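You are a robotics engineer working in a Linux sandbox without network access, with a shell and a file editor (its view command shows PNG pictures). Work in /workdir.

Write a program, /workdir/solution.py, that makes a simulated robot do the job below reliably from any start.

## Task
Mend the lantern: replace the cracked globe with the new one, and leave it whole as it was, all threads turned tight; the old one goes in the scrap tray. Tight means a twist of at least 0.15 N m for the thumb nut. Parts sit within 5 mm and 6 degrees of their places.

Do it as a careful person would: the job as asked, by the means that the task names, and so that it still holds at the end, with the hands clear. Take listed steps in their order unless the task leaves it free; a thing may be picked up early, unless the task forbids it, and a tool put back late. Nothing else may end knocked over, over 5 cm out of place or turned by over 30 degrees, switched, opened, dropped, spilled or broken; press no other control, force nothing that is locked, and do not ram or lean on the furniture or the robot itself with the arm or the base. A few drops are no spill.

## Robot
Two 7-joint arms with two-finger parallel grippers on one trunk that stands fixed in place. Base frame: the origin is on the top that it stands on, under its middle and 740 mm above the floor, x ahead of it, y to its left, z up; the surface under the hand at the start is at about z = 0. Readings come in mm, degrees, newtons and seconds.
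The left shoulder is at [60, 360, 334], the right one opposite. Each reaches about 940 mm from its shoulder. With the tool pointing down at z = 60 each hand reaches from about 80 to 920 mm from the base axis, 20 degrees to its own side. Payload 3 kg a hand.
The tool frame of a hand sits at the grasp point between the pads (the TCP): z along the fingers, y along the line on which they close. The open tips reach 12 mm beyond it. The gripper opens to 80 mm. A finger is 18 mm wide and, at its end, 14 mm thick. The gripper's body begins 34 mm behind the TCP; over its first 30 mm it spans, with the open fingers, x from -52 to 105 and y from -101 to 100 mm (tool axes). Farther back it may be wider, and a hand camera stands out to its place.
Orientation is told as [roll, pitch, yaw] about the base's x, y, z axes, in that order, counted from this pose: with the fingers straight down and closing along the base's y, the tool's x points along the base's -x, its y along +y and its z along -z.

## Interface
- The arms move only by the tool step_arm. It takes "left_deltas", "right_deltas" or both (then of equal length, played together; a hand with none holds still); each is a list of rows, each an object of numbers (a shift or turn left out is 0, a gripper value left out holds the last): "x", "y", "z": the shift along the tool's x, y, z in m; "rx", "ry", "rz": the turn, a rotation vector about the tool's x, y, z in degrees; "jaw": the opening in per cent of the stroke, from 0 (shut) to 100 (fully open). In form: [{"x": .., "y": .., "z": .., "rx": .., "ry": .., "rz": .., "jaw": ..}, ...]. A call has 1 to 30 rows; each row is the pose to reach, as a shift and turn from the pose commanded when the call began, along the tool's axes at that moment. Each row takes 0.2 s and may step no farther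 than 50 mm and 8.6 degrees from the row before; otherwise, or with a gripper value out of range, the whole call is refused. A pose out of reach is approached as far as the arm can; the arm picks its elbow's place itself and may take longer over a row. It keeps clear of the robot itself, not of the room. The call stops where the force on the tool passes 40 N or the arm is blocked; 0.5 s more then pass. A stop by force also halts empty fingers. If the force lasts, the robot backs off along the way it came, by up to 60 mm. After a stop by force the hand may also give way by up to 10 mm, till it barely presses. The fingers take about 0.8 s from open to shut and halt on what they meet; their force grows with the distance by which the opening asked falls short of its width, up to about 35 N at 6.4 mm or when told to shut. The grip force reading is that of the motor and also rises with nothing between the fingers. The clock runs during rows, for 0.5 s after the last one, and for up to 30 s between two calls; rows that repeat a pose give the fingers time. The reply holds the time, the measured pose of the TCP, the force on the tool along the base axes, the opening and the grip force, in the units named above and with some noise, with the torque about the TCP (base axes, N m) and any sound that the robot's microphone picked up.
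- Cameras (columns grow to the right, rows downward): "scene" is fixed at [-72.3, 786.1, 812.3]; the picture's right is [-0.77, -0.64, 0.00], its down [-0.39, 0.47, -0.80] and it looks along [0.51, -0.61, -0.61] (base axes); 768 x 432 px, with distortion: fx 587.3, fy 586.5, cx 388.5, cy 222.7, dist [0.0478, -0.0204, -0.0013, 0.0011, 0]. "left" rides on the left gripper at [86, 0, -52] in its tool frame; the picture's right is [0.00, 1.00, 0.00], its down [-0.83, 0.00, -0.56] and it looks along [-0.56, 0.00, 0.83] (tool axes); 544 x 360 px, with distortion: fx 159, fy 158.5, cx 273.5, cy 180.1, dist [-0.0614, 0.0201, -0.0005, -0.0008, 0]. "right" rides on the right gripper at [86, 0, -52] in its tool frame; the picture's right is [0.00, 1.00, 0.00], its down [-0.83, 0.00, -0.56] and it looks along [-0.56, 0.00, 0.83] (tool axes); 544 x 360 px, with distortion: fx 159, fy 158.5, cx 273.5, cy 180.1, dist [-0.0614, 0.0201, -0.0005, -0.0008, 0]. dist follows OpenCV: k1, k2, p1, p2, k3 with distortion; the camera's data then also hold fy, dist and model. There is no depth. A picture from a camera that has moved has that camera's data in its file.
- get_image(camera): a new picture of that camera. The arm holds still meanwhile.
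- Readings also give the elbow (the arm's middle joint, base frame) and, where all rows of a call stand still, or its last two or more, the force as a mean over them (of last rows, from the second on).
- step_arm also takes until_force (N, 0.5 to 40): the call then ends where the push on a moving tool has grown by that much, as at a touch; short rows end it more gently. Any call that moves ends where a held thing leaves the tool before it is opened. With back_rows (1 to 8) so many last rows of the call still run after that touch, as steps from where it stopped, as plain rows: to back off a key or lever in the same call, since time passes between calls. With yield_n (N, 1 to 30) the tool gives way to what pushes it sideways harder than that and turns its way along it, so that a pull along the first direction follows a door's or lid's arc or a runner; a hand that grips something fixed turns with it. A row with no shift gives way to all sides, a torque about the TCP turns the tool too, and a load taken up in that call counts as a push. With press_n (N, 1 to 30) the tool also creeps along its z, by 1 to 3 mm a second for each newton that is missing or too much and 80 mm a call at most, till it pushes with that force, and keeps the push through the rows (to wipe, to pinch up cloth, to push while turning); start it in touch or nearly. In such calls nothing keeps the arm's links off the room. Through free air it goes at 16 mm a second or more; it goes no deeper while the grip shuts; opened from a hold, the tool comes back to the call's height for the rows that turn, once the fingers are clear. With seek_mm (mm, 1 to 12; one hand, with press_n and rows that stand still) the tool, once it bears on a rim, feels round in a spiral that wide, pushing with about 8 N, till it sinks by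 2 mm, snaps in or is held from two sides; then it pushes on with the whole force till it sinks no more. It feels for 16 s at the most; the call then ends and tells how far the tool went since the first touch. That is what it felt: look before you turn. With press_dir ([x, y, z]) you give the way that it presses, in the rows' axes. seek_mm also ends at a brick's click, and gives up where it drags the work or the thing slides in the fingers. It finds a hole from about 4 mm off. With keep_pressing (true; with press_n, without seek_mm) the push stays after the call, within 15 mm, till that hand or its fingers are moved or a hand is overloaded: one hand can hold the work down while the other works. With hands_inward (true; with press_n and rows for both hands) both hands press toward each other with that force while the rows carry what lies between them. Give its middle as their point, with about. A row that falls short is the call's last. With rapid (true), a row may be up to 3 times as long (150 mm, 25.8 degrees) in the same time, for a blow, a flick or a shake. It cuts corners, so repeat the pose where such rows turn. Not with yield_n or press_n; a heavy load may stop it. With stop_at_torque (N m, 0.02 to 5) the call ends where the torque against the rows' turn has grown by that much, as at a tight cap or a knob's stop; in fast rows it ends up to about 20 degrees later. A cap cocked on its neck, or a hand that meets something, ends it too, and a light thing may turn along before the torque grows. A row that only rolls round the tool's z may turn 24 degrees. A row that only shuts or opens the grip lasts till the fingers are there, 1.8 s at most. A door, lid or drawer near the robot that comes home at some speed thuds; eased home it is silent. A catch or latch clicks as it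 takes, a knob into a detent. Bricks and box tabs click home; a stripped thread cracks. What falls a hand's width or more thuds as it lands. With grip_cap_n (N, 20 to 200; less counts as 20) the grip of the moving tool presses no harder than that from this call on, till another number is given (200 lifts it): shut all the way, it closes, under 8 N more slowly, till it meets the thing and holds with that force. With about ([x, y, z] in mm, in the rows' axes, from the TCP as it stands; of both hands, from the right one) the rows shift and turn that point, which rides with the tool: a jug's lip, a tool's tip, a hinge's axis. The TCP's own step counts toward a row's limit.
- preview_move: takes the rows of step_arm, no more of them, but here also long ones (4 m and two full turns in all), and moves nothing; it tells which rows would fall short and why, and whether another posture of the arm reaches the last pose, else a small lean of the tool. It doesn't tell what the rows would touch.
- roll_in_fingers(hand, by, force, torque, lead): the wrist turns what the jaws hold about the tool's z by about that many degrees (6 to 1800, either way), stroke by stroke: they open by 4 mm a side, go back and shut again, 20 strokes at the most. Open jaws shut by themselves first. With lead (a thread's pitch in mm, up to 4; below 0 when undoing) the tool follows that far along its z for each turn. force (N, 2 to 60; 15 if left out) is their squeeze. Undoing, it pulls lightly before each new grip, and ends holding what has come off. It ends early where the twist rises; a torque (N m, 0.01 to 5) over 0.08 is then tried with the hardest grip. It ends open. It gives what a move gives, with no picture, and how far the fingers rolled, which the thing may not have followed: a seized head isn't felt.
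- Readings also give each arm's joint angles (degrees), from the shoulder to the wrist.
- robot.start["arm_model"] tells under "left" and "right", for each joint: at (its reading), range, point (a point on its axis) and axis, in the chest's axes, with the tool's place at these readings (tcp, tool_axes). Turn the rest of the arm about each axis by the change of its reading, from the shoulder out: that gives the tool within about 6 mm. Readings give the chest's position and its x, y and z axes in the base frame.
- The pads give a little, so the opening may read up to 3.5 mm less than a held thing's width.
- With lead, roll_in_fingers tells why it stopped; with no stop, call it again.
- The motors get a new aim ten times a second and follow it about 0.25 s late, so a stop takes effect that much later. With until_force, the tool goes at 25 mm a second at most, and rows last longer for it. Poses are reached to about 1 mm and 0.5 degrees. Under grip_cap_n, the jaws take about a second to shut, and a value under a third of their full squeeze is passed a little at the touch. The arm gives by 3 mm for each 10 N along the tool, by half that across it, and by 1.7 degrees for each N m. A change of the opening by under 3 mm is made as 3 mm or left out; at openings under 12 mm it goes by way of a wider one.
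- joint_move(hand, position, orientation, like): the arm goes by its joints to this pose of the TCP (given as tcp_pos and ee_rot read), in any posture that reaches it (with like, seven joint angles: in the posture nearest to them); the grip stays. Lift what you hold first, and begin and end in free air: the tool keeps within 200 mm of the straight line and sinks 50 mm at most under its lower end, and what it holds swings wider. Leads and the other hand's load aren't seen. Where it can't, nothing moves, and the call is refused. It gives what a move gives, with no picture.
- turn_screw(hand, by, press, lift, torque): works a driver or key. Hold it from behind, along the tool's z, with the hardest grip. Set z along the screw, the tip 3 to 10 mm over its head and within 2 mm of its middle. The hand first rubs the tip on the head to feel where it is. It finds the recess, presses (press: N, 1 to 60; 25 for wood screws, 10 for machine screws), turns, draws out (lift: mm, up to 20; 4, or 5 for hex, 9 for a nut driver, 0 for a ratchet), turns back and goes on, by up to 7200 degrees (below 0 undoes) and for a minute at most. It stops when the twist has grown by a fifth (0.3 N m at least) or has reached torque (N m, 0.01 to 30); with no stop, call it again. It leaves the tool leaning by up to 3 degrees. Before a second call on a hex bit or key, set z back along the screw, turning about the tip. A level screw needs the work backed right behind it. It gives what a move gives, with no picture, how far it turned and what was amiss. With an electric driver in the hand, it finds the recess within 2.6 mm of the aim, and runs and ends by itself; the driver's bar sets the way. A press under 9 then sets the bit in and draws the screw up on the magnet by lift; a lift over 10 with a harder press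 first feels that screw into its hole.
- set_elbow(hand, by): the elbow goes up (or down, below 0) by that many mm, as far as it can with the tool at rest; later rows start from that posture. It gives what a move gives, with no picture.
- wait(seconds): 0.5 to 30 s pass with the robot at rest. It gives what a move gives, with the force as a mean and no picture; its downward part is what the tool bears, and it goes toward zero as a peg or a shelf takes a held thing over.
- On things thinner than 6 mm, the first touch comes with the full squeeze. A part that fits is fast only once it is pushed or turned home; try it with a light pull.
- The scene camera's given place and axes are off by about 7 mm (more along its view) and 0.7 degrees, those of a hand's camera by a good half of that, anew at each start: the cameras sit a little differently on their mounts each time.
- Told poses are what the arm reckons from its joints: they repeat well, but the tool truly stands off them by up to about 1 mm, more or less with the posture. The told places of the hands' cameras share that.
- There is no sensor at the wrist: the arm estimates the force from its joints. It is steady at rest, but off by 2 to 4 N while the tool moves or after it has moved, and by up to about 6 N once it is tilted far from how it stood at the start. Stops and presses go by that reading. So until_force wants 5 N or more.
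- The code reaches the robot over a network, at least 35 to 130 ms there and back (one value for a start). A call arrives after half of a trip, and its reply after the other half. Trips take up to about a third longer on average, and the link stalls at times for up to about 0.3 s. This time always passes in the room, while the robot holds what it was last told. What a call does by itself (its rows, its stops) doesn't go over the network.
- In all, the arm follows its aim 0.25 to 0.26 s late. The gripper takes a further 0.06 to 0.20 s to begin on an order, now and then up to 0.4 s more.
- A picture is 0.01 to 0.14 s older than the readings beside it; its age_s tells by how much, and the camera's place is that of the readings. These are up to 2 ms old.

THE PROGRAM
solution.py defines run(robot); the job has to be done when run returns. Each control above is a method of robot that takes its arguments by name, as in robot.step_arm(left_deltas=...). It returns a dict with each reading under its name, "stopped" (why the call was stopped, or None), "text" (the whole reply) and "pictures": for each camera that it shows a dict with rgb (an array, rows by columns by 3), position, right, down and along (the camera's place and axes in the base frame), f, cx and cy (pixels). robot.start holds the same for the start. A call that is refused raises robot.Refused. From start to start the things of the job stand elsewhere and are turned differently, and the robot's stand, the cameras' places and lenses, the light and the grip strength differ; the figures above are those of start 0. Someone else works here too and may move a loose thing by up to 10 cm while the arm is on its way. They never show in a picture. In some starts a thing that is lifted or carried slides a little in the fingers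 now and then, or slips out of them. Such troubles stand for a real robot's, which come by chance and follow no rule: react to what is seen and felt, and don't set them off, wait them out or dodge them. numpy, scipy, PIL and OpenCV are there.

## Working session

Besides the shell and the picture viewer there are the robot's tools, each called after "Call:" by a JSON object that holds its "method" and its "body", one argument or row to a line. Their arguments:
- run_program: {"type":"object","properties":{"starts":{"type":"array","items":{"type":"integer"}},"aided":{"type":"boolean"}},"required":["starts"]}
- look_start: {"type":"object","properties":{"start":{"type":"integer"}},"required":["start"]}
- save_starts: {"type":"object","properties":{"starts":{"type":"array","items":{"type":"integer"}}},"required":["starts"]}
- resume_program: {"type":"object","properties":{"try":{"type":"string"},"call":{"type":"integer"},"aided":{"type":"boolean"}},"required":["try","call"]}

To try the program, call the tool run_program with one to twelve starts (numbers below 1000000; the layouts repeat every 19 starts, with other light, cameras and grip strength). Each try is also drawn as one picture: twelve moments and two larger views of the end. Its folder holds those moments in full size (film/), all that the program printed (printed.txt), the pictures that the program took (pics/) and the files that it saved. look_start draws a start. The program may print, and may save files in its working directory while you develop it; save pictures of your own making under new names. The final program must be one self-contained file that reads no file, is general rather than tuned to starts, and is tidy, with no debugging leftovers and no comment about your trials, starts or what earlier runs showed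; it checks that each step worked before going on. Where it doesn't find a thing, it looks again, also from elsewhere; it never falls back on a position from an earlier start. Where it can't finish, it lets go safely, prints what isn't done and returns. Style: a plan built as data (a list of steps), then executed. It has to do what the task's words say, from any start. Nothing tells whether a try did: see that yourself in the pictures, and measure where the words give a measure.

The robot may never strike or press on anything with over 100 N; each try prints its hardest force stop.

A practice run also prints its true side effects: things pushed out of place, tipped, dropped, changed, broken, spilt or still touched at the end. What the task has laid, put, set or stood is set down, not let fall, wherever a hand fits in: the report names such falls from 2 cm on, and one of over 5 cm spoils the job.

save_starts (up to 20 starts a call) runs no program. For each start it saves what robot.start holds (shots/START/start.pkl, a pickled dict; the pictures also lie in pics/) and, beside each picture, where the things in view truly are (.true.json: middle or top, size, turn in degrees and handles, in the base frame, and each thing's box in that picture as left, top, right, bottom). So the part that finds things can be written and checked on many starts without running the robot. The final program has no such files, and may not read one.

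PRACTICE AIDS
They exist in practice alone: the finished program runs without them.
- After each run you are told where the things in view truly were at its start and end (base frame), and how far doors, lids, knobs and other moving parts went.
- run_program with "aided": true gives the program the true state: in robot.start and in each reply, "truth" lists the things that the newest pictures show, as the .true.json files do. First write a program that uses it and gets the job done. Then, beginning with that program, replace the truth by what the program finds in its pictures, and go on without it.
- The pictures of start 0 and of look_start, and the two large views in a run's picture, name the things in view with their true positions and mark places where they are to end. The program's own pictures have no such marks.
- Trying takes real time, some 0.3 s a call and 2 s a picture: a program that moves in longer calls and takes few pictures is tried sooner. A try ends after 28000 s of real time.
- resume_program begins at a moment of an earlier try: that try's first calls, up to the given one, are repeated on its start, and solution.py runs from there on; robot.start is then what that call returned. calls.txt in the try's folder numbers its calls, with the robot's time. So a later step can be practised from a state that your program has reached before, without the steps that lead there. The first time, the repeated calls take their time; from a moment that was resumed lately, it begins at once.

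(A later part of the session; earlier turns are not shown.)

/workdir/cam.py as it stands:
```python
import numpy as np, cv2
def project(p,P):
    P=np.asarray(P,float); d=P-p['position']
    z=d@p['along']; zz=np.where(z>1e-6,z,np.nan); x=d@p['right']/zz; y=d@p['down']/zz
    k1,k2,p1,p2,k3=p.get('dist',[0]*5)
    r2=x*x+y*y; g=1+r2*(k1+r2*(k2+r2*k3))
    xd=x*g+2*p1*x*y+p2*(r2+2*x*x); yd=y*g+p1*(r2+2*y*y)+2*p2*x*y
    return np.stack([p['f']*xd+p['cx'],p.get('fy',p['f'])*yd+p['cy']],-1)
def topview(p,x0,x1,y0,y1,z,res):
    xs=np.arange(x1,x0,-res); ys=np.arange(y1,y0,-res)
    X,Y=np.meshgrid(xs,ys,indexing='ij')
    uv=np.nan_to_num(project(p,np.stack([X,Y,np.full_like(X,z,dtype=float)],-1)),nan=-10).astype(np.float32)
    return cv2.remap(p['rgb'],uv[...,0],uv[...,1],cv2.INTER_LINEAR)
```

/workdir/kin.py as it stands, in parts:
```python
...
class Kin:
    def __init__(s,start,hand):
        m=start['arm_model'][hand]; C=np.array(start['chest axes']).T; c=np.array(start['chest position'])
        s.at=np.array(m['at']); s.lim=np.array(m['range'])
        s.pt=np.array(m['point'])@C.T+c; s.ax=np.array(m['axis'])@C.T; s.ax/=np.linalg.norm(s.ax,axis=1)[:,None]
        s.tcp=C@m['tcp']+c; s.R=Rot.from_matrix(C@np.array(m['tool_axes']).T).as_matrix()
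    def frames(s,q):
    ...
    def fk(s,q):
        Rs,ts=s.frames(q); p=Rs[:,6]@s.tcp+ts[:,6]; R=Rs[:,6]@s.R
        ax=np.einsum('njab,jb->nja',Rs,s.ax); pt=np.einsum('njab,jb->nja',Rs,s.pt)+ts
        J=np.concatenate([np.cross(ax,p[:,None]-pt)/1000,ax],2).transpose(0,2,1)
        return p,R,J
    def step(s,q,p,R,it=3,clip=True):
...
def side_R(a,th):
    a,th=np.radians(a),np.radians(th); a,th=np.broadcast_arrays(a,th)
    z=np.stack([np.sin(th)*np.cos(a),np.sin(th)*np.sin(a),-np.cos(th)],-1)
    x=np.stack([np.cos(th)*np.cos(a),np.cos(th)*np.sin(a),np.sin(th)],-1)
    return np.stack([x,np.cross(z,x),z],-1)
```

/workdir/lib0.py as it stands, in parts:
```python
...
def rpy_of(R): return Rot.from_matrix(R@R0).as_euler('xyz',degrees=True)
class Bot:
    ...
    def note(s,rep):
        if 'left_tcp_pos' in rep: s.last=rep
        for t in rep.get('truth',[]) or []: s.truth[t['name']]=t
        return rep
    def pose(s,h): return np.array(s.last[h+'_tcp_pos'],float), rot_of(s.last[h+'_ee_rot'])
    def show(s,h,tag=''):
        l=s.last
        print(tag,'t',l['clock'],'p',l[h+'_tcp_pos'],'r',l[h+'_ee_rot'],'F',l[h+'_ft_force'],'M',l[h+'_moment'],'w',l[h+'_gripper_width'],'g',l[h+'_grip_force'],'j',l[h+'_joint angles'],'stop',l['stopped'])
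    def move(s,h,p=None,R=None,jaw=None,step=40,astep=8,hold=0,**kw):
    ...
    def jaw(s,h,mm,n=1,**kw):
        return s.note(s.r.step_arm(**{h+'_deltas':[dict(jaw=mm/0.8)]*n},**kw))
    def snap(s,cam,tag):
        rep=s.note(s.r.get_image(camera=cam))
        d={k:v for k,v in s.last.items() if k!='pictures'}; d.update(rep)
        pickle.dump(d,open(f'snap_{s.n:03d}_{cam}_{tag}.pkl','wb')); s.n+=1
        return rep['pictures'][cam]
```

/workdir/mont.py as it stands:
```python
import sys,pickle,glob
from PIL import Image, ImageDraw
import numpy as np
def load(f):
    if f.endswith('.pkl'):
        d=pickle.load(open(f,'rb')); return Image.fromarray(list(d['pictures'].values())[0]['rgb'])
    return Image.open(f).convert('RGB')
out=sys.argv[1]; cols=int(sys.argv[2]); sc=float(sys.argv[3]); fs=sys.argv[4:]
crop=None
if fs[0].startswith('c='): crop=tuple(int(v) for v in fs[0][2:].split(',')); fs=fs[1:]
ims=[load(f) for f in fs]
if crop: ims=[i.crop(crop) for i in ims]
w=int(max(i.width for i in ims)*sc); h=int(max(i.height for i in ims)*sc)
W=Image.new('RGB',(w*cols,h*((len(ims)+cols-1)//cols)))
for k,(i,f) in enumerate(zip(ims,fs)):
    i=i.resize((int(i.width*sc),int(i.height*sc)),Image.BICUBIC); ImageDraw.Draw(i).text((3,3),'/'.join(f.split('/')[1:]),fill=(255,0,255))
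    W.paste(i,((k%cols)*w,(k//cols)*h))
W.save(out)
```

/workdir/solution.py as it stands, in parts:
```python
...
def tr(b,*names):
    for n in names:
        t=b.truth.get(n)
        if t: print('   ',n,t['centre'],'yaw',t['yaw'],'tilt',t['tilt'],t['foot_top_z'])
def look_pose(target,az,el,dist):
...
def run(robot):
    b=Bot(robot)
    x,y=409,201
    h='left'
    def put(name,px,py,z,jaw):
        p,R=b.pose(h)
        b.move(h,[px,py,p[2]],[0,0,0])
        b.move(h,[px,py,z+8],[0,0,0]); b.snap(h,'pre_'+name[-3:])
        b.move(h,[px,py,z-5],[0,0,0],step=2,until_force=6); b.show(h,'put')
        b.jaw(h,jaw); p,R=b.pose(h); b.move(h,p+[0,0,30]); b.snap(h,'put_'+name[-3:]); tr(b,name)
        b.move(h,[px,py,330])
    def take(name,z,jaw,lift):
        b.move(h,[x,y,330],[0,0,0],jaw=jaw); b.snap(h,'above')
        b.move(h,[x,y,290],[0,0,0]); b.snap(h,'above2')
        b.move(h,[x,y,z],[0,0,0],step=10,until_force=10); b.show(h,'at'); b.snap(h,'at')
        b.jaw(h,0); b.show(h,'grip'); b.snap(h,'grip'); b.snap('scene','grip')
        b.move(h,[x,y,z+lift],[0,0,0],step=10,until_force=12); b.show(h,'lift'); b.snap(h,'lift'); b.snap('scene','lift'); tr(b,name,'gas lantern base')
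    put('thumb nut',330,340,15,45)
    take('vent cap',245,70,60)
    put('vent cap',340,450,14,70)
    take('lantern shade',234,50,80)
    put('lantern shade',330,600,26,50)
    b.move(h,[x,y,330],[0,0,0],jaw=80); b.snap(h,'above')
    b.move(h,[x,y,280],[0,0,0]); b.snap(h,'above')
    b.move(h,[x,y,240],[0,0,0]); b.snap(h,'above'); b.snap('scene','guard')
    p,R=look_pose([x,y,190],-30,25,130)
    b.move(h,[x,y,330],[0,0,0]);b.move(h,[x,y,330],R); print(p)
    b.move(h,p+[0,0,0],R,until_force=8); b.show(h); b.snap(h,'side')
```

```bash
cd /workdir; cat > e4.py <<'EOF'
def tr(b,*names):
    for n in names:
        t=b.truth.get(n)
        if t: print('   ',n,t['centre'],'yaw',t['yaw'],'tilt',t['tilt'],t['foot_top_z'])
def extra(rep): print('   >>',rep['text'].split('chest axes')[1].split('\n')[1:])
def run(robot):
    b=Bot(robot)
    x,y=409,201
    h='right'
    KL=Kin(robot.start,'left'); K=Kin(robot.start,'right')
    ql=np.array([20,0,-80,95,0,85,0.]); p,R,_=KL.fk(ql); print(p,rpy_of(R[0]))
    rep=b.note(robot.joint_move(hand='left',position=p[0].tolist(),orientation=rpy_of(R[0]).tolist(),like=ql.tolist())); b.show('left'); extra(rep)
    T=side_R(220,0)
    def put(name,px,py,z,jaw):
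        p,R=b.pose(h)
        b.move(h,[px,py,p[2]],T)
        b.move(h,[px,py,z+8],T); b.snap(h,'pre_'+name[-3:])
        b.move(h,[px,py,z-5],T,step=2,until_force=6); b.show(h,'put')
        b.jaw(h,jaw); p,R=b.pose(h); b.move(h,p+[0,0,40]); b.snap(h,'put_'+name[-3:]); tr(b,name)
        b.move(h,[px,py,330])
    def take(name,z,jaw,lift):
        b.move(h,[x,y,330],T,jaw=jaw); b.snap(h,'above')
        b.move(h,[x,y,z],T,step=10); b.show(h,'at'); b.snap(h,'at')
        b.jaw(h,0); b.show(h,'grip'); b.snap(h,'grip')
        b.move(h,[x,y,z+lift],T,step=10,until_force=12); b.show(h,'lift'); b.snap(h,'lift');  tr(b,name,'gas lantern base')
    b.move(h,[300,-50,480],side_R(180,0)); b.snap(h,'over'); b.show(h)
    for a in (180,240,300):
        b.move(h,[x,y,300],side_R(a,0)); b.snap(h,'cal'); b.show(h)
    b.move(h,[x,y,300],T,jaw=40)
    b.move(h,[x,y,262.5],T,step=10); b.show(h); b.snap(h,'nut0')
    for i in range(8):
        rep=b.note(robot.roll_in_fingers(hand=h,by=-1800,force=30,lead=-1.0)); extra(rep); b.show(h)
        if rep['right_gripper_width']<26: break
    p,R=b.pose(h); b.move(h,p+[0,0,40],step=10,until_force=8); b.snap(h,'nutup')
    put('thumb nut',560,-410,15,45)
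    take('vent cap',246,70,60)
    put('vent cap',480,-400,15,70)
    take('lantern shade',233.5,50,80)
    put('lantern shade',620,-290,26,50)
    S=side_R(120,65); back=-60*S[:,2]
    b.move(h,np.array([x,y,330])+back,S,jaw=80); b.show(h,'side'); b.snap(h,'side'); b.snap('scene','side')
    b.move(h,np.array([x,y,214])+back,S); b.show(h,'side'); b.snap(h,'side')
    b.move(h,np.array([x,y,214]),S,step=5,until_force=6); b.show(h,'side'); b.snap(h,'side'); b.snap('scene','side')
    b.jaw(h,0); b.show(h,'grip'); b.snap(h,'grip'); tr(b,'globe guard')
    b.move(h,np.array([x,y,214+155]),S,step=10,until_force=8); b.show(h,'lift'); b.snap(h,'lift'); b.snap('scene','lift'); tr(b,'globe guard','cracked globe')
EOF
cat lib0.py kin.py e4.py > solution.py
```

```text
(no output)
```

Call:
{"method": "run_program", "body": {
  "starts": [0],
  "aided": true
}}

```text
start 0: the program ran to its end; ended at 265 s after 103 calls; force stops 0; side effects: none; picture: runs/006_start0/film.png
truly, at the start (base frame, mm): gas lantern base middle [409.0, 201.0, 129.0], turned -41.0 degrees; new globe middle [306.0, 54.0, 41.0], turned 50.0 degrees; globe guard middle [409.0, 201.0, 167.0], turned -41.0 degrees; lantern shade middle [409.0, 201.0, 220.0], turned -41.0 degrees; vent cap middle [409.0, 201.0, 240.0], turned -41.0 degrees; thumb nut middle [409.0, 201.0, 255.0], turned -41.0 degrees; cracked globe middle [409.0, 201.0, 159.0], turned -41.0 degrees; scrap top [384.0, -145.0, 4.0], turned -70.0 degrees; leaflet middle [638.0, 404.0, 133.0], turned -96.0 degrees
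truly, at the end (base frame, mm): gas lantern base middle [409.0, 201.0, 129.0], turned -41.0 degrees; new globe middle [306.0, 54.0, 41.0], turned 50.0 degrees; globe guard middle [408.0, 201.0, 167.0], turned -41.0 degrees; lantern shade middle [408.0, 201.0, 220.0], turned -41.0 degrees; vent cap middle [409.0, 201.0, 240.0], turned -41.0 degrees; thumb nut middle [438.0, 22.0, 7.0], turned 47.0 degrees; cracked globe middle [409.0, 201.0, 159.0], turned -41.0 degrees; scrap top [384.0, -145.0, 4.0], turned -70.0 degrees; scrap tray middle [384.0, -145.0, 15.0], turned -70.0 degrees; leaflet middle [638.0, 404.0, 133.0], turned -96.0 degrees
4, -57.6] F [1.3, 0.5, -0.9] M [-0.09, 0.21, 0.02] w 0.0 g 24.6 j [-21.0, 98.5, 122.2, 114.8, -83.1, 122.7, -208.8] stop None
    vent cap [409.0, 201.0, 240.0] yaw -41.0 tilt 0 [232.0, 249.0]
    gas lantern base [409.0, 201.0, 129.0] yaw -41.0 tilt 0 [0.0, 259.0]
put t 226.6 p [418.8, -26.8, 316.2] r [-1.4, -0.7, -56.2] F [0.8, 0.4, -0.4] M [-0.07, 0.25, 0.09] w 0.0 g 24.4 j [-27.2, 99.4, 119.7, 122.3, -80.7, 121.3, -208.4] stop None
    vent cap [409.0, 201.0, 240.0] yaw -41.0 tilt 0 [232.0, 249.0]
at t 231.4 p [419.4, -51.2, 354.2] r [-1.9, -0.6, -56.0] F [1.1, -0.2, -0.4] M [0.0, 0.09, 0.1] w 50.2 g 0.0 j [-27.3, 98.6, 125.0, 120.9, -77.0, 125.7, -208.7] stop None
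grip t 232.7 p [419.5, -51.2, 354.1] r [-1.9, -0.6, -56.0] F [1.1, -0.3, -0.6] M [0.01, 0.08, 0.12] w 0.0 g 27.4 j [-27.3, 98.6, 125.0, 120.9, -77.0, 125.7, -208.7] stop None
lift t 233.6 p [418.8, -50.3, 353.8] r [-1.9, -0.6, -56.0] F [0.9, 0.1, -0.3] M [-0.04, 0.09, 0.05] w 0.0 g 27.8 j [-27.2, 98.5, 124.9, 120.9, -77.0, 125.7, -208.6] stop None
    lantern shade [408.0, 201.0, 220.0] yaw -41.0 tilt 0 [208.0, 232.0]
    gas lantern base [409.0, 201.0, 129.0] yaw -41.0 tilt 0 [0.0, 259.0]
put t 245.1 p [413.4, -55.5, 342.3] r [-2.8, -1.5, -55.2] F [0.7, 0.5, 0.1] M [-0.11, 0.21, 0.13] w 0.0 g 27.0 j [-28.3, 99.1, 123.8, 122.6, -76.7, 125.9, -208.8] stop None
    lantern shade [408.0, 201.0, 220.0] yaw -41.0 tilt 0 [208.0, 232.0]
side t 249.3 p [423.4, -17.9, 375.4] r [-1.9, 12.7, -57.4] F [1.0, 0.3, -1.3] M [0.04, 0.12, 0.02] w 80.1 g 0.0 j [-27.5, 98.6, 124.6, 117.0, -72.1, 114.6, -208.6] stop None
side t 250.2 p [422.2, -8.4, 368.0] r [-1.9, 15.7, -57.8] F [0.6, -0.8, -1.3] M [0.07, 0.07, 0.09] w 80.1 g 0.0 j [-28.7, 98.8, 122.7, 117.7, -71.4, 110.4, -208.7] stop None
side t 261.2 p [405.3, 101.8, 293.6] r [-2.3, 39.4, -63.7] F [0.8, -0.3, -2.6] M [0.26, 0.11, 0.13] w 80.1 g 0.1 j [-31.2, 98.6, 102.9, 121.3, -70.7, 71.3, -208.7] stop None
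grip t 262.9 p [405.3, 101.8, 293.6] r [-2.3, 39.4, -63.7] F [0.7, -0.3, -2.5] M [0.28, 0.11, 0.13] w 0.0 g 27.2 j [-31.2, 98.7, 102.9, 121.3, -70.7, 71.3, -208.7] stop None
    globe guard [408.0, 201.0, 167.0] yaw -41.0 tilt 0 [118.0, 216.0]
lift t 264.5 p [403.4, 117.8, 306.1] r [-2.4, 43.2, -64.2] F [2.7, -0.5, -3.0] M [0.26, 0.18, 0.32] w 0.0 g 27.3 j [-29.6, 98.8, 102.9, 120.2, -69.6, 67.8, -208.7] stop None
    globe guard [408.0, 201.0, 167.0] yaw -41.0 tilt 0 [118.0, 216.0]
    cracked globe [409.0, 201.0, 159.0] yaw -41.0 tilt 0 [118.0, 200.0]
```

```bash
cd /workdir; head -c 2600 runs/006_start0/printed.txt
```

```text
[[340.38710756 844.83026735 491.67663093]] [1.86731521e-03 1.28212185e-02 5.99875899e+01]
 t 3.0 p [339.9, 844.5, 492.1] r [0.0, 0.2, 60.2] F [-0.7, 0.9, -1.4] M [-0.03, -0.19, 0.02] w 80.1 g 0.0 j [16.8, 0.0, -76.7, 94.9, 0.0, 85.2, 0.2] stop None
   >> []
 t 5.4 p [300.2, -50.5, 479.5] r [0.0, -0.1, 0.0] F [0.6, 0.3, -0.6] M [-0.01, 0.14, 0.03] w 80.1 g 0.0 j [35.5, -31.1, 12.7, 126.7, 6.6, 83.8, 45.7] stop None
 t 7.8 p [407.9, 201.4, 299.8] r [-0.2, 0.1, 0.0] F [1.2, 0.8, -1.9] M [-0.04, 0.03, -0.01] w 80.1 g 0.0 j [39.6, 22.6, 21.7, 94.2, -9.0, 65.1, 63.7] stop None
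 t 10.1 p [409.4, 201.2, 300.3] r [-0.1, 0.1, 60.2] F [0.8, 0.9, -0.2] M [-0.16, 0.08, -0.05] w 80.1 g 0.0 j [32.9, 23.9, 29.7, 94.1, -12.8, 65.5, 5.6] stop None
 t 12.4 p [409.0, 200.9, 299.8] r [-0.2, -0.3, 120.0] F [0.3, -0.1, -1.2] M [0.01, 0.04, 0.04] w 80.1 g 0.0 j [25.7, 25.6, 38.4, 94.5, -16.9, 65.5, -51.6] stop None
 t 16.7 p [408.8, 200.6, 262.5] r [-0.2, 0.0, 40.0] F [-0.2, 0.4, -1.1] M [-0.08, -0.07, 0.12] w 40.0 g 0.1 j [36.1, 25.1, 25.6, 97.1, -12.3, 60.6, 25.7] stop None
   >> ['fingers rolled: -950.0', 'strokes: 6']
 t 83.2 p [408.6, 201.5, 265.5] r [0.2, 0.2, -90.1] F [-1.0, 1.3, -1.2] M [-0.1, -0.08, 0.04] w 37.7 g 0.1 j [11.9, 36.2, 57.0, 95.8, -32.9, 66.1, -192.3] stop None
   >> ['fingers rolled: -900.0', 'strokes: 6']
 t 157.4 p [408.7, 201.1, 267.9] r [-0.7, 0.0, -90.3] F [0.0, 0.8, -1.0] M [-0.06, 0.07, -0.02] w 37.7 g 0.1 j [12.8, 35.5, 55.7, 95.2, -30.9, 66.6, -193.3] stop None
   >> ['fingers rolled: -360.0', 'strokes: 3', 'stopped: it has come off its thread and is still held']
 t 188.7 p [408.0, 202.5, 273.8] r [-0.3, 0.0, -90.2] F [1.9, -0.7, -1.9] M [-0.04, 0.29, -0.04] w 23.7 g 27.5 j [13.2, 35.1, 55.7, 94.7, -30.7, 67.2, -193.4] stop it has come off its thread and is still held
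put t 205.4 p [437.6, 22.9, 297.9] r [-0.8, 0.4, -57.6] F [0.9, -0.4, -0.8] M [0.12, 0.26, 0.04] w 23.7 g 34.6 j [-21.0, 99.3, 116.9, 115.7, -85.9, 118.2, -208.8] stop None
    thumb nut [438.0, 22.0, 7.0] yaw 47.0 tilt 0 [0.0, 14.0]
at t 210.7 p [440.5, 0.7, 338.5] r [-0.8, 0.4, -58.1] F [0.5, 0.4, -0.7] M [-0.06, 0.1, -0.06] w 69.7 g 0.1 j [-21.0, 98.6, 122.3, 114.6, -83.2, 122.8, -208.5] stop None
grip t 212.2 p [440.5, 0.7, 338.5] r [-0.8, 0.4, -57.6] F [0.8, 0.6, -1.0] M [-0.08, 0.18, -0.06] w 0.0 g 25.0 j [-21.0, 98.5, 122.2, 114.6, -83.2, 122.8, -209.0] stop None
lift t 213.1 p [438.8, 1.1, 338.4] r [-0.7, 0.4, -57.6] F [1.3, 0.5, -0.9] M [-0.09, 0.21, 0.02] w 0.0 g 24.6 j [-21.0, 98.5, 122.2, 114.8, -83.1, 122.7, -208.8] stop None
    vent cap [409.0, 201.0, 240.0] yaw -41.
```

```bash
cd /workdir; cat >> lib0.py <<'EOF'
def az_tilt(R):
    y=R[:,1]; az=np.degrees(np.arctan2(-y[0],y[1]))+180
    a=np.radians(az); u=np.array([np.cos(a),np.sin(a),0])
    return az,np.degrees(np.arctan2(R[:,2]@u,-R[2,2]))
def go(b,K,h,p,az,tilt,jaw=None,step=40,**kw):
    p0,Rc=b.pose(h); a0,t0=az_tilt(Rc); p=np.array(p,float); q0=np.array(b.last[h+'_joint angles'])
    best=None
    d=(az-a0+180)%360-180
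    for da in ([d] if abs(d)<20 else [d,d-360*np.sign(d)]):
        n=max(1,int(np.ceil(max(np.linalg.norm(p-p0)/step,np.hypot(da,tilt-t0)/7.5))))
        P=[(p0+(p-p0)*k/n,side_R(a0+da*k/n,t0+(tilt-t0)*k/n)) for k in range(1,n+1)]
        q=q0; m=999
        for pp,RR in P:
            q=K.step(q,pp,RR,clip=False); m=min(m,np.minimum(q-K.lim[:,0],K.lim[:,1]-q).min())
        m=min(m,10)
        if best is None or m>best[0]: best=(m,P)
    P=best[1]
    if best[0]<3: print('margin',best[0])
    for i in range(0,len(P),30):
        p0,Rc=b.pose(h); rows=[]
        for pp,RR in P[i:i+30]:
            d=Rc.T@(pp-p0)/1e3; rv=Rot.from_matrix(Rc.T@RR).as_rotvec(degrees=True)
            row=dict(zip(('x','y','z','rx','ry','rz'),map(float,[*d,*rv])))
            if jaw is not None: row['jaw']=jaw/0.8
            rows.append(row)
        rep=b.note(b.r.step_arm(**{h+'_deltas':rows},**kw))
        if rep['stopped']: return rep
    if np.linalg.norm(b.pose(h)[0]-p)>4: b.show(h,'SHORT'); raise RuntimeError(rep['text'])
    return rep
def tr(b,*names):
    for n in names:
        t=b.truth.get(n)
        if t: print('   ',n,t['centre'],'yaw',t['yaw'],'tilt',t['tilt'],t['foot_top_z'])
def extra(rep): print('   >>',rep['text'].split('chest axes')[1].split('\n')[1:])
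EOF
cat > e5.py <<'EOF'
def run(robot):
    b=Bot(robot)
    x,y=409,201
    h='right'
    K=Kin(pickle.load(open('/workdir/shots/0/start.pkl','rb')),'right')
    G=lambda p,az,t=0,**kw: go(b,K,h,p,az,t,**kw)
    def put(name,px,py,z,jaw):
        p,R=b.pose(h)
        G([px,py,p[2]],220)
        G([px,py,z+8],220); b.snap(h,'pre_'+name[-3:])
        G([px,py,z-5],220,step=2,until_force=6); b.show(h,'put')
        b.jaw(h,jaw); p,R=b.pose(h); G(p+[0,0,40],220); b.snap(h,'put_'+name[-3:]); tr(b,name)
        G([px,py,330],220)
    def take(name,z,jaw,lift):
        G([x,y,330],220,jaw=jaw); b.snap(h,'above')
        G([x,y,z],220,step=10); b.show(h,'at'); b.snap(h,'at')
        b.jaw(h,0); b.show(h,'grip'); b.snap(h,'grip')
        G([x,y,z+lift],220,step=10,until_force=12); b.show(h,'lift'); b.snap(h,'lift');  tr(b,name,'gas lantern base')
    put('thumb nut',560,-410,15,45)
    take('vent cap',246,70,60)
    put('vent cap',480,-400,15,70)
    take('lantern shade',233.5,50,80)
    put('lantern shade',620,-290,26,50)
    S=side_R(120,65); back=-60*S[:,2]
    G(np.array([x,y,330])+back,120,65,jaw=80); b.show(h,'side'); b.snap(h,'side'); b.snap('scene','side')
    G(np.array([x,y,214])+back,120,65); b.show(h,'side'); b.snap(h,'side')
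    G([x,y,214],120,65,step=5,until_force=6); b.show(h,'side'); b.snap(h,'side'); b.snap('scene','side')
    b.jaw(h,0); b.show(h,'grip'); b.snap(h,'grip'); tr(b,'globe guard')
    G([x,y,214+155],120,65,step=10,until_force=8); b.show(h,'lift'); b.snap(h,'lift'); b.snap('scene','lift'); tr(b,'globe guard','cracked globe')
EOF
cat lib0.py kin.py e5.py > solution.py; grep -n -A3 roll_in runs/006_start0/calls.txt
```

```text
13:13 83.2 s roll_in_fingers
14:14 157.4 s roll_in_fingers
15:15 188.7 s roll_in_fingers
16-16 190.8 s step_arm
17-17 190.9 s get_image
18-18 192.9 s step_arm
```

Call:
{"method": "resume_program", "body": {
  "try": "006_start0",
  "call": 16,
  "aided": true
}}

```text
start 0: the program ran to its end; ended at 274 s after 54 calls; force stops 0; side effects: gl guard is still touched; picture: runs/007_start0/film.png
truly, at the start (base frame, mm): gas lantern base middle [409.0, 201.0, 129.0], turned -41.0 degrees; new globe middle [306.0, 54.0, 41.0], turned 50.0 degrees; globe guard middle [409.0, 201.0, 167.0], turned -41.0 degrees; lantern shade middle [409.0, 201.0, 220.0], turned -41.0 degrees; vent cap middle [409.0, 201.0, 240.0], turned -41.0 degrees; thumb nut middle [409.0, 201.0, 255.0], turned -41.0 degrees; cracked globe middle [409.0, 201.0, 159.0], turned -41.0 degrees; scrap top [384.0, -145.0, 4.0], turned -70.0 degrees; leaflet middle [638.0, 404.0, 133.0], turned -96.0 degrees
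truly, at the end (base frame, mm): gas lantern base middle [409.0, 201.0, 129.0], turned -41.0 degrees; new globe middle [306.0, 54.0, 41.0], turned 50.0 degrees; globe guard middle [408.0, 204.0, 322.0], turned -45.0 degrees; lantern shade middle [620.0, -291.0, 12.0], turned -39.0 degrees; vent cap middle [479.0, -401.0, 9.0], turned -41.0 degrees; thumb nut middle [560.0, -409.0, 7.0], turned 144.0 degrees; cracked globe middle [409.0, 201.0, 159.0], turned -41.0 degrees; scrap top [384.0, -145.0, 4.0], turned -70.0 degrees; leaflet middle [638.0, 404.0, 133.0], turned -96.0 degrees
p [479.8, -400.3, 13.6] r [0.0, 0.1, 40.0] F [1.5, -0.3, 1.1] M [0.04, 0.21, 0.02] w 44.7 g 35.1 j [-27.4, 25.2, 14.6, 146.8, -36.0, 10.7, -18.5] stop stopped in row 7 (right hand): the force on the tool changed by as much as was asked; the commanded pose now lies on the row's line, as far along as the tool got
    vent cap [479.0, -401.0, 9.0] yaw -41.0 tilt 0 [0.0, 17.0]
at t 238.5 p [408.9, 200.9, 233.7] r [0.2, -0.1, 39.9] F [0.0, 0.8, -1.4] M [-0.18, 0.09, 0.11] w 49.7 g 0.0 j [-74.4, -40.4, 121.4, 97.1, 38.1, 64.5, -4.1] stop None
grip t 239.7 p [408.8, 201.3, 233.7] r [0.2, -0.1, 40.0] F [-0.6, 2.2, -1.0] M [-0.12, 0.15, 0.13] w 21.1 g 35.0 j [-74.4, -40.5, 121.4, 97.0, 38.1, 64.5, -4.1] stop None
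lift t 244.3 p [408.5, 201.9, 314.6] r [-0.2, 0.4, 39.9] F [0.6, -0.2, -2.3] M [-0.04, 0.1, -0.05] w 21.1 g 34.7 j [-72.8, -36.8, 116.7, 91.0, 33.6, 73.9, -1.3] stop None
    lantern shade [409.0, 201.0, 301.0] yaw -41.0 tilt 1 [288.0, 313.0]
    gas lantern base [409.0, 201.0, 129.0] yaw -41.0 tilt 0 [0.0, 259.0]
put t 252.1 p [620.7, -290.2, 25.7] r [-0.2, -0.1, 39.9] F [0.7, 0.6, -0.5] M [-0.05, 0.06, 0.05] w 20.8 g 35.2 j [-129.6, -45.3, 139.1, 118.3, 51.9, 36.1, -66.6] stop stopped in row 7 (right hand): the force on the tool changed by as much as was asked; the commanded pose now lies on the row's line, as far along as the tool got
    lantern shade [620.0, -291.0, 12.0] yaw -39.0 tilt 0 [0.0, 24.0]
side t 260.7 p [437.9, 154.3, 356.3] r [-1.0, 65.2, -61.1] F [1.4, 0.1, -3.4] M [0.43, 0.13, 0.19] w 79.8 g 0.0 j [-86.6, -23.5, 118.0, 110.4, 88.0, 85.1, 60.0] stop None
side t 262.1 p [437.0, 154.0, 238.6] r [1.0, 64.9, -59.3] F [1.8, 1.1, -2.3] M [0.31, 0.11, 0.5] w 79.8 g 0.1 j [-92.8, -34.7, 125.1, 113.1, 97.0, 86.5, 48.1] stop None
side t 265.1 p [408.6, 200.7, 214.0] r [-0.3, 64.8, -60.4] F [1.4, -1.4, -2.5] M [0.46, -0.01, 0.24] w 79.8 g 0.0 j [-90.5, -38.4, 128.4, 110.7, 102.0, 83.1, 49.4] stop None
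grip t 266.8 p [408.6, 200.8, 214.3] r [-0.1, 64.8, -59.8] F [2.0, -0.9, -2.6] M [0.47, 0.07, 0.23] w 69.9 g 34.6 j [-90.6, -38.6, 128.4, 110.4, 101.8, 83.5, 49.2] stop None
    globe guard [407.0, 203.0, 167.0] yaw -45.0 tilt 0 [118.0, 216.0]
lift t 273.6 p [409.5, 201.6, 369.5] r [-0.4, 65.0, -60.4] F [0.2, -0.1, -3.5] M [0.33, 0.1, 0.0] w 69.9 g 34.8 j [-82.3, -24.1, 118.9, 108.0, 90.3, 81.0, 63.4] stop None
    globe guard [408.0, 204.0, 322.0] yaw -45.0 tilt 1 [273.0, 371.0]
    cracked globe [409.0, 201.0, 159.0] yaw -41.0 tilt 0 [118.0, 200.0]
```

```bash
cd /workdir; ls runs/007_start0/*.pkl | tail -9; python3 mont.py tmp/a.png 3 1.15 $(ls runs/007_start0/snap*right*.pkl | tail -5);  python3 mont.py tmp/b.png 3 2 c=240,20,560,360 $(ls runs/007_start0/snap*scene*.pkl | tail -3)
```

```text
runs/007_start0/snap_013_right_put_ade.pkl
runs/007_start0/snap_014_right_side.pkl
runs/007_start0/snap_015_scene_side.pkl
runs/007_start0/snap_016_right_side.pkl
runs/007_start0/snap_017_right_side.pkl
runs/007_start0/snap_018_scene_side.pkl
runs/007_start0/snap_019_right_grip.pkl
runs/007_start0/snap_020_right_lift.pkl
runs/007_start0/snap_021_scene_lift.pkl
```

View /workdir/tmp/a.png

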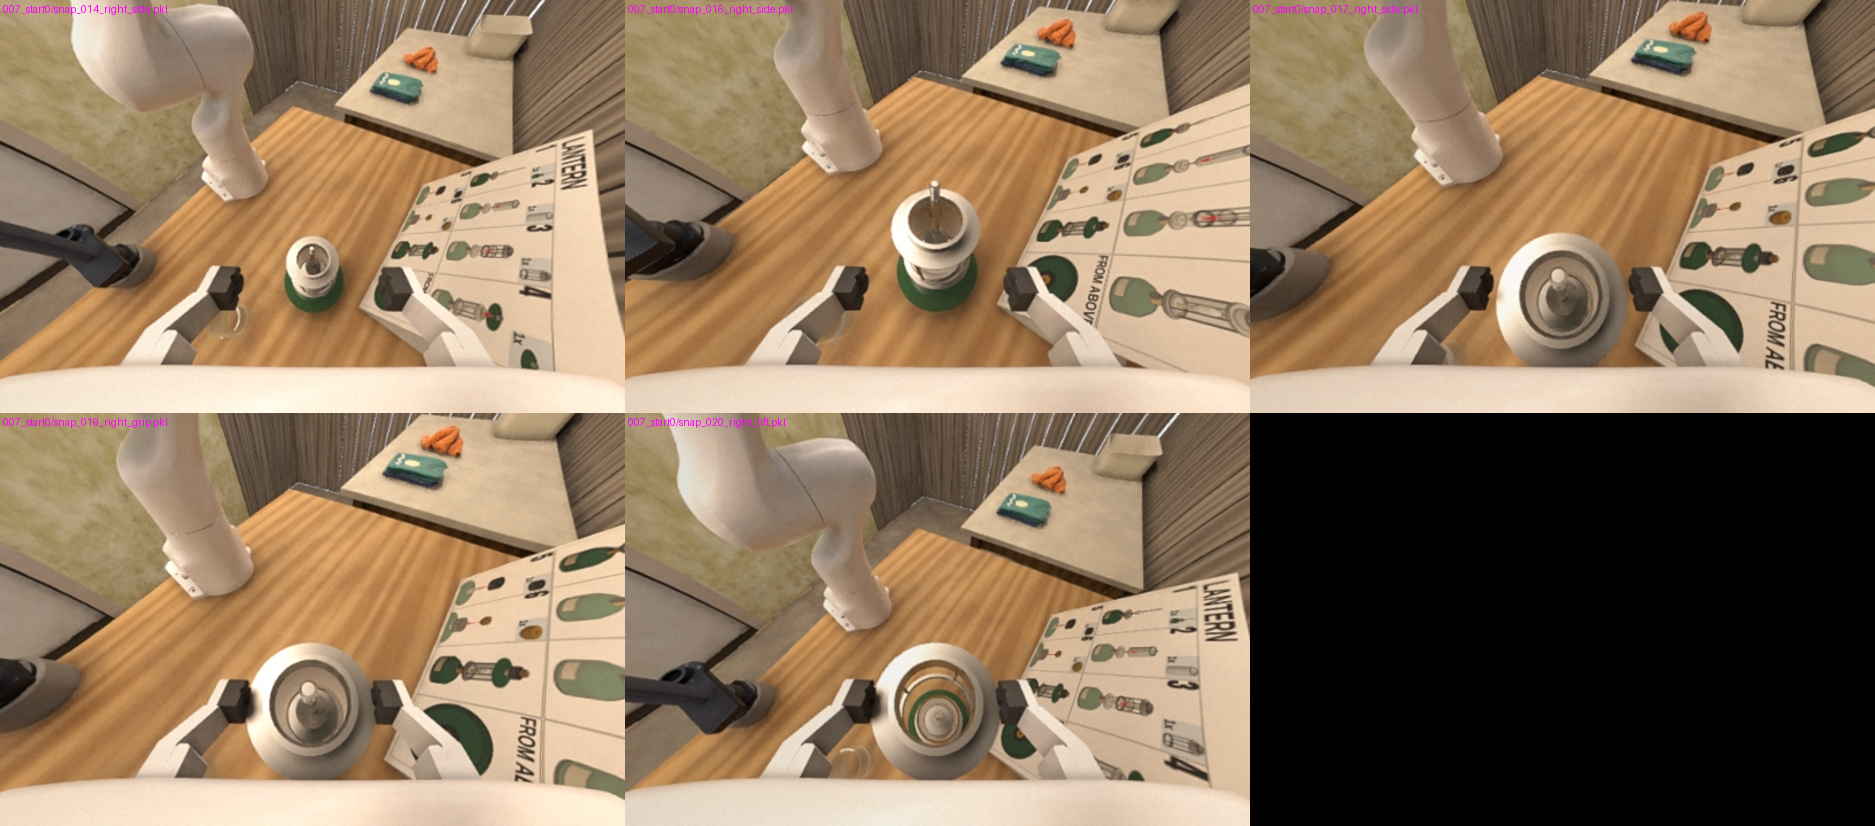

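View /workdir/tmp/b.png

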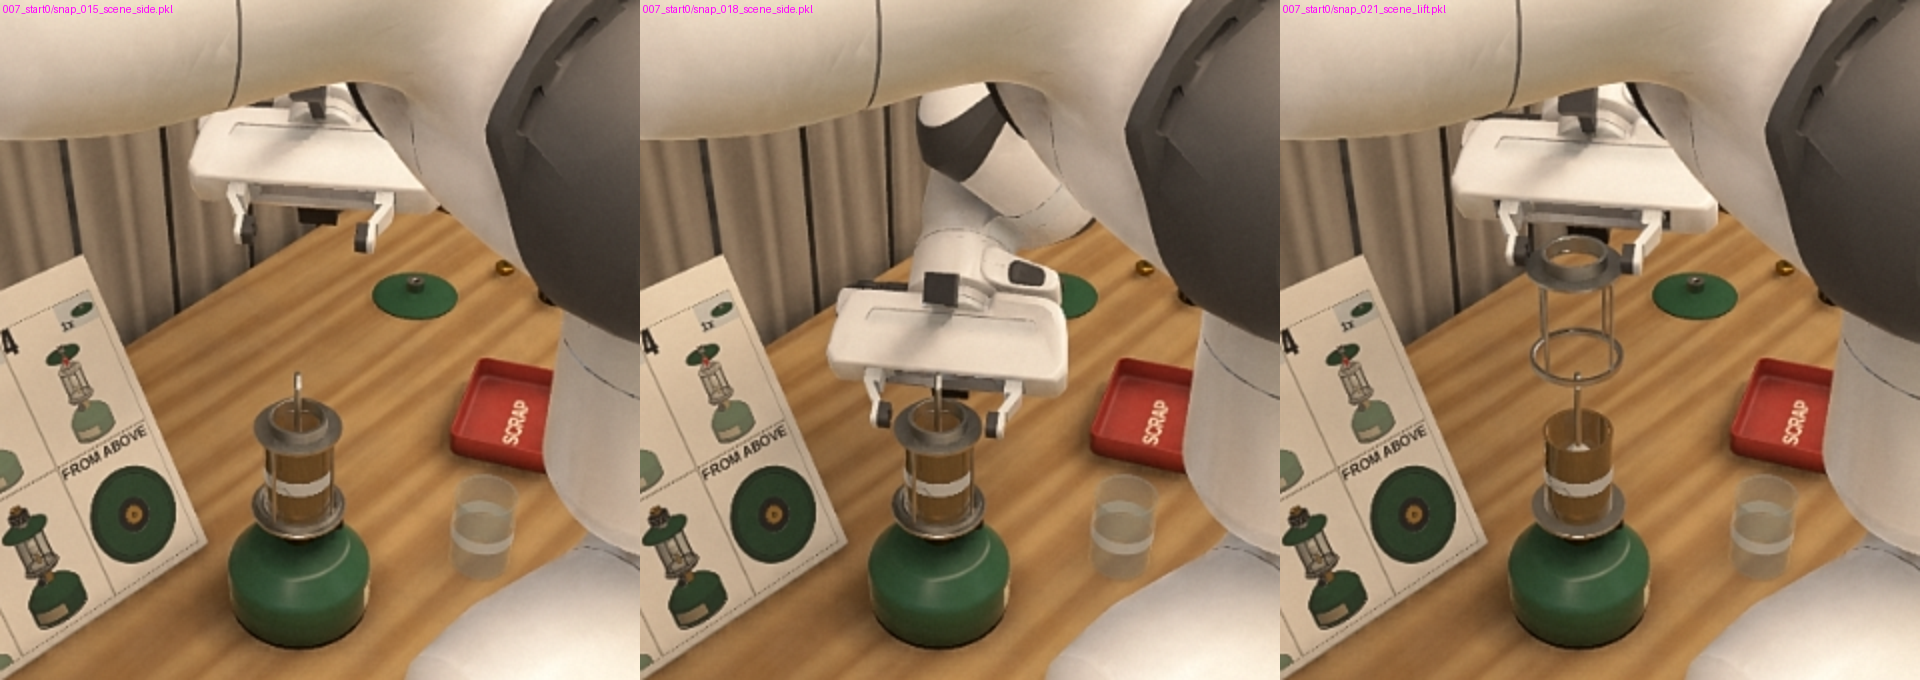

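```bash
mkdir -p /workdir/src && cd /workdir/src && cat > a_head.py <<'EOF'
"""Mend the lantern: take it apart, scrap the cracked globe, fit the new one, build it up again.

The right arm does the work and finds everything with its own camera. Lengths are in mm, angles in
degrees, places in the base frame. A hand pose is [x, y, z, azimuth, tilt]: the camera's side of the
hand faces the azimuth, and the fingers lean that way from straight down by the tilt.
"""
from dataclasses import dataclass

import cv2
import numpy as np
from scipy import ndimage, optimize
from scipy.spatial.transform import Rotation

UP = np.array([0.0, 0.0, 1.0])
FINGERS_DOWN = np.diag([-1.0, 1.0, -1.0])


class Trouble(Exception):
    """A step did not work out."""


class Slipped(Trouble):
    """The part is no longer in the fingers."""


EOF
cat > b_arm.py <<'EOF'
# ---------------------------------------------------------------- poses and the arm's model

def wrap(angle):
    return (angle + 180.0) % 360.0 - 180.0


def unit(v):
    return v / np.maximum(np.linalg.norm(v, axis=-1, keepdims=True), 1e-9)


def tool_axes(azimuth, tilt):
    """The tool's axes as columns, for one hand pose or an array of them."""
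    a, t = np.broadcast_arrays(np.radians(azimuth), np.radians(tilt))
    x = np.stack([np.cos(t) * np.cos(a), np.cos(t) * np.sin(a), np.sin(t)], -1)
    z = np.stack([np.sin(t) * np.cos(a), np.sin(t) * np.sin(a), -np.cos(t)], -1)
    return np.stack([x, np.cross(z, x), z], -1)


def make_pose(point, azimuth, tilt):
    shape = np.broadcast_shapes(np.shape(point)[:-1], np.shape(azimuth), np.shape(tilt))
    pose = np.empty(shape + (5,))
    pose[..., :3], pose[..., 3], pose[..., 4] = point, azimuth, tilt
    return pose


def drawn_back(pose, by):
    """The pose moved backward along the fingers."""
    return make_pose(pose[..., :3] - by * tool_axes(pose[..., 3], pose[..., 4])[..., 2], pose[..., 3], pose[..., 4])


def at_height(pose, z):
    pose = np.array(pose, float)
    pose[..., 2] = z
    return pose


def raised(pose, by):
    return at_height(pose, pose[..., 2] + by)


class Chain:
    """Kinematics of one arm, for many postures at once."""

    # Spheres round the hand and wrist, in the tool frame: x, y, z, radius.
    HAND = np.array([[0, y, -64, 33] for y in (-72, -36, 0, 36, 72)]
                    + [[-34, 0, -50, 20], [90, 0, -64, 24], [55, 0, -85, 18], [0, 50, -2, 15], [0, -50, -2, 15],
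                       [0, 0, -115, 48], [0, -55, -125, 36], [0, 0, -165, 50], [0, 0, -210, 54]], float)

    def __init__(self, start, hand):
        model = start["arm_model"][hand]
        chest, origin = np.array(start["chest axes"], float).T, np.array(start["chest position"], float)
        self.at, self.range = np.array(model["at"], float), np.array(model["range"], float)
        self.points = np.array(model["point"]) @ chest.T + origin
        self.axes = unit(np.array(model["axis"]) @ chest.T)
        self.tcp = chest @ model["tcp"] + origin
        self.tool = Rotation.from_matrix(chest @ np.array(model["tool_axes"]).T).as_matrix()
        self.shoulder = self.points[0]
        self.cross = np.cross(np.eye(3), self.axes[:, None])

    def forward(self, q):
        """TCP, tool axes, joint points and joint axes for postures q (n by 7)."""
        angle = np.radians(q - self.at)[..., None, None]
        turns = np.eye(3) + np.sin(angle) * self.cross + (1 - np.cos(angle)) * (self.cross @ self.cross)
        rot, shift = np.eye(3)[None], np.zeros((len(q), 3))
        points, axes = np.empty((2, len(q), 7, 3))
        for j in range(7):
            points[:, j], axes[:, j] = rot @ self.points[j] + shift, rot @ self.axes[j]
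            rot = rot @ turns[:, j]
            shift = points[:, j] - rot @ self.points[j]
        return rot @ self.tcp + shift, rot @ self.tool, points, axes

    def reach(self, q, poses, rounds):
        """Postures for the poses by least joint motion, as the arm finds them, and the miss in mm."""
        goal = tool_axes(poses[..., 3], poses[..., 4])
        for _ in range(rounds):
            tcp, tool, points, axes = self.forward(q)
            turn = Rotation.from_matrix(goal @ tool.transpose(0, 2, 1)).as_rotvec()
            error = np.concatenate([(poses[..., :3] - tcp) / 1000, turn], 1)
            jac = np.concatenate([np.cross(axes, tcp[:, None] - points) / 1000, axes], 2)
            step = jac @ np.linalg.solve(jac.transpose(0, 2, 1) @ jac + 1e-5 * np.eye(6), error[..., None])
            step = np.degrees(step[..., 0])
            q = q + step * np.minimum(1, 20 / np.abs(step).max(1).clip(1e-9))[:, None]
            q = q.clip(self.range[:, 0], self.range[:, 1])
        return q, 1000 * np.linalg.norm(error * [1, 1, 1, 0.2, 0.2, 0.2], axis=1)

    def postures(self, poses):
        """Elbow-up postures for each pose: (index of the pose, joint angles)."""
        seeds = np.array([[-swing * 0.7, 30, swing, 110, wrist, 70, roll] for swing in (-45, 0, 45)
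                          for wrist, roll in ((0, -90), (0, 30), (70, 30), (-70, -30))], float)
        index = np.repeat(np.arange(len(poses)), len(seeds))
        q = np.tile(seeds, (len(poses), 1))
        away = poses[index, :2] - self.shoulder[:2]
        q[:, 0] += np.degrees(np.arctan2(away[:, 1], away[:, 0])) * self.axes[0, 2]
        q, miss = self.reach(q, poses[index], 22)
        good = (miss < 0.5) & (self.margin(q) > 8) & (np.abs(q[:, 2]) < 85)
        index, q = index[good], q[good]
        _, first = np.unique(np.column_stack([index, np.round(q[:, [2, 4, 6]] / 30)]), axis=0, return_index=True)
        return index[first], q[first]

    def margin(self, q):
        return np.minimum(q - self.range[:, 0], self.range[:, 1] - q).min(-1)

    def spheres(self, q):
        """Centres and radii of spheres that cover the hand (first) and the forearm."""
        tcp, tool, points, axes = self.forward(q)
        wrist, along, pin = points[:, 4], axes[:, 4], axes[:, 5]
        arm = [(wrist - 25 * pin, 56), (wrist + 25 * pin, 56), (wrist + 75 * pin, 56),
               (wrist - 90 * along + 85 * pin, 42), (wrist - 170 * along + 55 * pin, 48),
               (wrist - 240 * along, 62), (wrist - 320 * along, 64),
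               (points[:, 3] + 55 * axes[:, 3], 64), (points[:, 3] - 55 * axes[:, 3], 64)]
        hand = tcp[:, None] + self.HAND[:, :3] @ tool.transpose(0, 2, 1)
        return (np.concatenate([hand, np.stack([c for c, _ in arm], 1)], 1),
                np.concatenate([self.HAND[:, 3], [r for _, r in arm]]))


class Arm:
    """Moves one arm and keeps its latest readings."""

    def __init__(self, robot, hand):
        self.robot, self.hand, self.reply = robot, hand, robot.start
        self.chain = Chain(robot.start, hand)

    def read(self, name):
        return np.array(self.reply[f"{self.hand}_{name}"], float)

    @property
    def joints(self):
        return self.read("joint angles")

    @property
    def width(self):
        return float(self.read("gripper_width"))

    @property
    def tcp(self):
        return self.read("tcp_pos")

    @property
    def axes(self):
        return Rotation.from_euler("xyz", self.read("ee_rot"), degrees=True).as_matrix() @ FINGERS_DOWN

    @property
    def pose(self):
        axes = self.axes
        facing = np.cross(UP, axes[:, 1])
        azimuth = np.degrees(np.arctan2(facing[1], facing[0]))
        return make_pose(self.tcp, azimuth, np.degrees(np.arctan2(axes[:, 2] @ unit(facing), -axes[2, 2])))

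    def call(self, name, **arguments):
        self.reply = getattr(self.robot, name)(**arguments)
        return self.reply["stopped"]

    def rows(self, rows, **options):
        return self.call("step_arm", **{f"{self.hand}_deltas": rows}, **options)

    def try_move(self, *poses, step=30.0, opening=None, **options):
        """Go straight from pose to pose, at most `step` a row. Returns why it stopped, or None."""
        way = np.array(poses, float)
        last = self.pose
        last[3] = way[0, 3] - wrap(way[0, 3] - last[3])
        path = []
        for pose in way:
            span = pose - last
            count = int(np.ceil(max(np.linalg.norm(span[:3]) / step, np.linalg.norm(span[3:]) / 7.0, 1)))
            path += [last + span * k / count for k in range(1, count + 1)]
            last = pose
        for first in range(0, len(path), 30):
            tcp, axes, rows = self.tcp, self.axes, []
            for pose in path[first:first + 30]:
                turn = Rotation.from_matrix(axes.T @ tool_axes(*pose[3:])).as_rotvec(degrees=True)
                values = [*(axes.T @ (pose[:3] - tcp) / 1000), *turn]
                rows.append(dict(zip(("x", "y", "z", "rx", "ry", "rz"), map(float, values))))
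                if opening is not None:
                    rows[-1]["jaw"] = opening / 0.8
            stopped = self.rows(rows, **options)
            if stopped:
                return stopped
        return "it fell short" if np.linalg.norm(self.tcp - way[-1, :3]) > 5 else None

    def move(self, *poses, **options):
        stopped = self.try_move(*poses, **options)
        if stopped:
            raise Trouble(f"the {self.hand} arm did not get there: {stopped}")

    def settle(self, pose, within=0.3):
        """Correct the pose until it is met closely."""
        for _ in range(4):
            turn = Rotation.from_matrix(self.axes.T @ tool_axes(*pose[3:])).magnitude()
            if np.linalg.norm(self.tcp - pose[:3]) < within and np.degrees(turn) < within:
                break
            self.move(pose)

    def jaws(self, opening):
        self.rows([{"jaw": opening / 0.8}])

    def swing_to(self, q):
        """Go by the joints to this posture."""
        tcp, tool, _, _ = self.chain.forward(q[None])
        angles = Rotation.from_matrix(tool[0] @ FINGERS_DOWN).as_euler("xyz", degrees=True)
        stopped = self.call("joint_move", hand=self.hand, position=tcp[0].tolist(),
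                            orientation=angles.tolist(), like=q.tolist())
        if stopped:
            raise Trouble(f"the {self.hand} arm did not get there: {stopped}")


EOF
cd /workdir; cat > t2.py <<'EOF'
import pickle,glob,numpy as np,json,time
exec(open('src/a_head.py').read()+open('src/b_arm.py').read())
from cam import project
from PIL import Image
np.set_printoptions(precision=1,suppress=True,linewidth=200)
tiles=[]
for i in (11,15,13,5):
    s=pickle.load(open(f'shots/{i}/start.pkl','rb'))
    C=Chain(s,'right'); q=np.array([s['right_joint angles']])
    c,r=C.spheres(q); p=s['pictures']['scene']; im=p['rgb'].copy()
    for cc,rr in zip(c[0],r):
        uv=project(p,cc); d=(cc-p['position'])@p['along']
        cv2.circle(im,tuple(int(v) for v in uv),int(rr*p['f']/d),(0,255,0),1)
    tiles.append(im)
Image.fromarray(np.vstack([np.hstack(tiles[:2]),np.hstack(tiles[2:])])).save('tmp/a.png')
t=time.time(); P=make_pose([400,150,400],np.arange(0,360,15.),65); i,q=C.postures(P); print(time.time()-t,len(q)); print(np.bincount(i))
EOF
python3 t2.py
```

```text
0.023100614547729492 79
[5 4 4 4 3 3 4 5 5 6 5 4 4 0 0 0 0 0 0 4 4 5 5 5]
```

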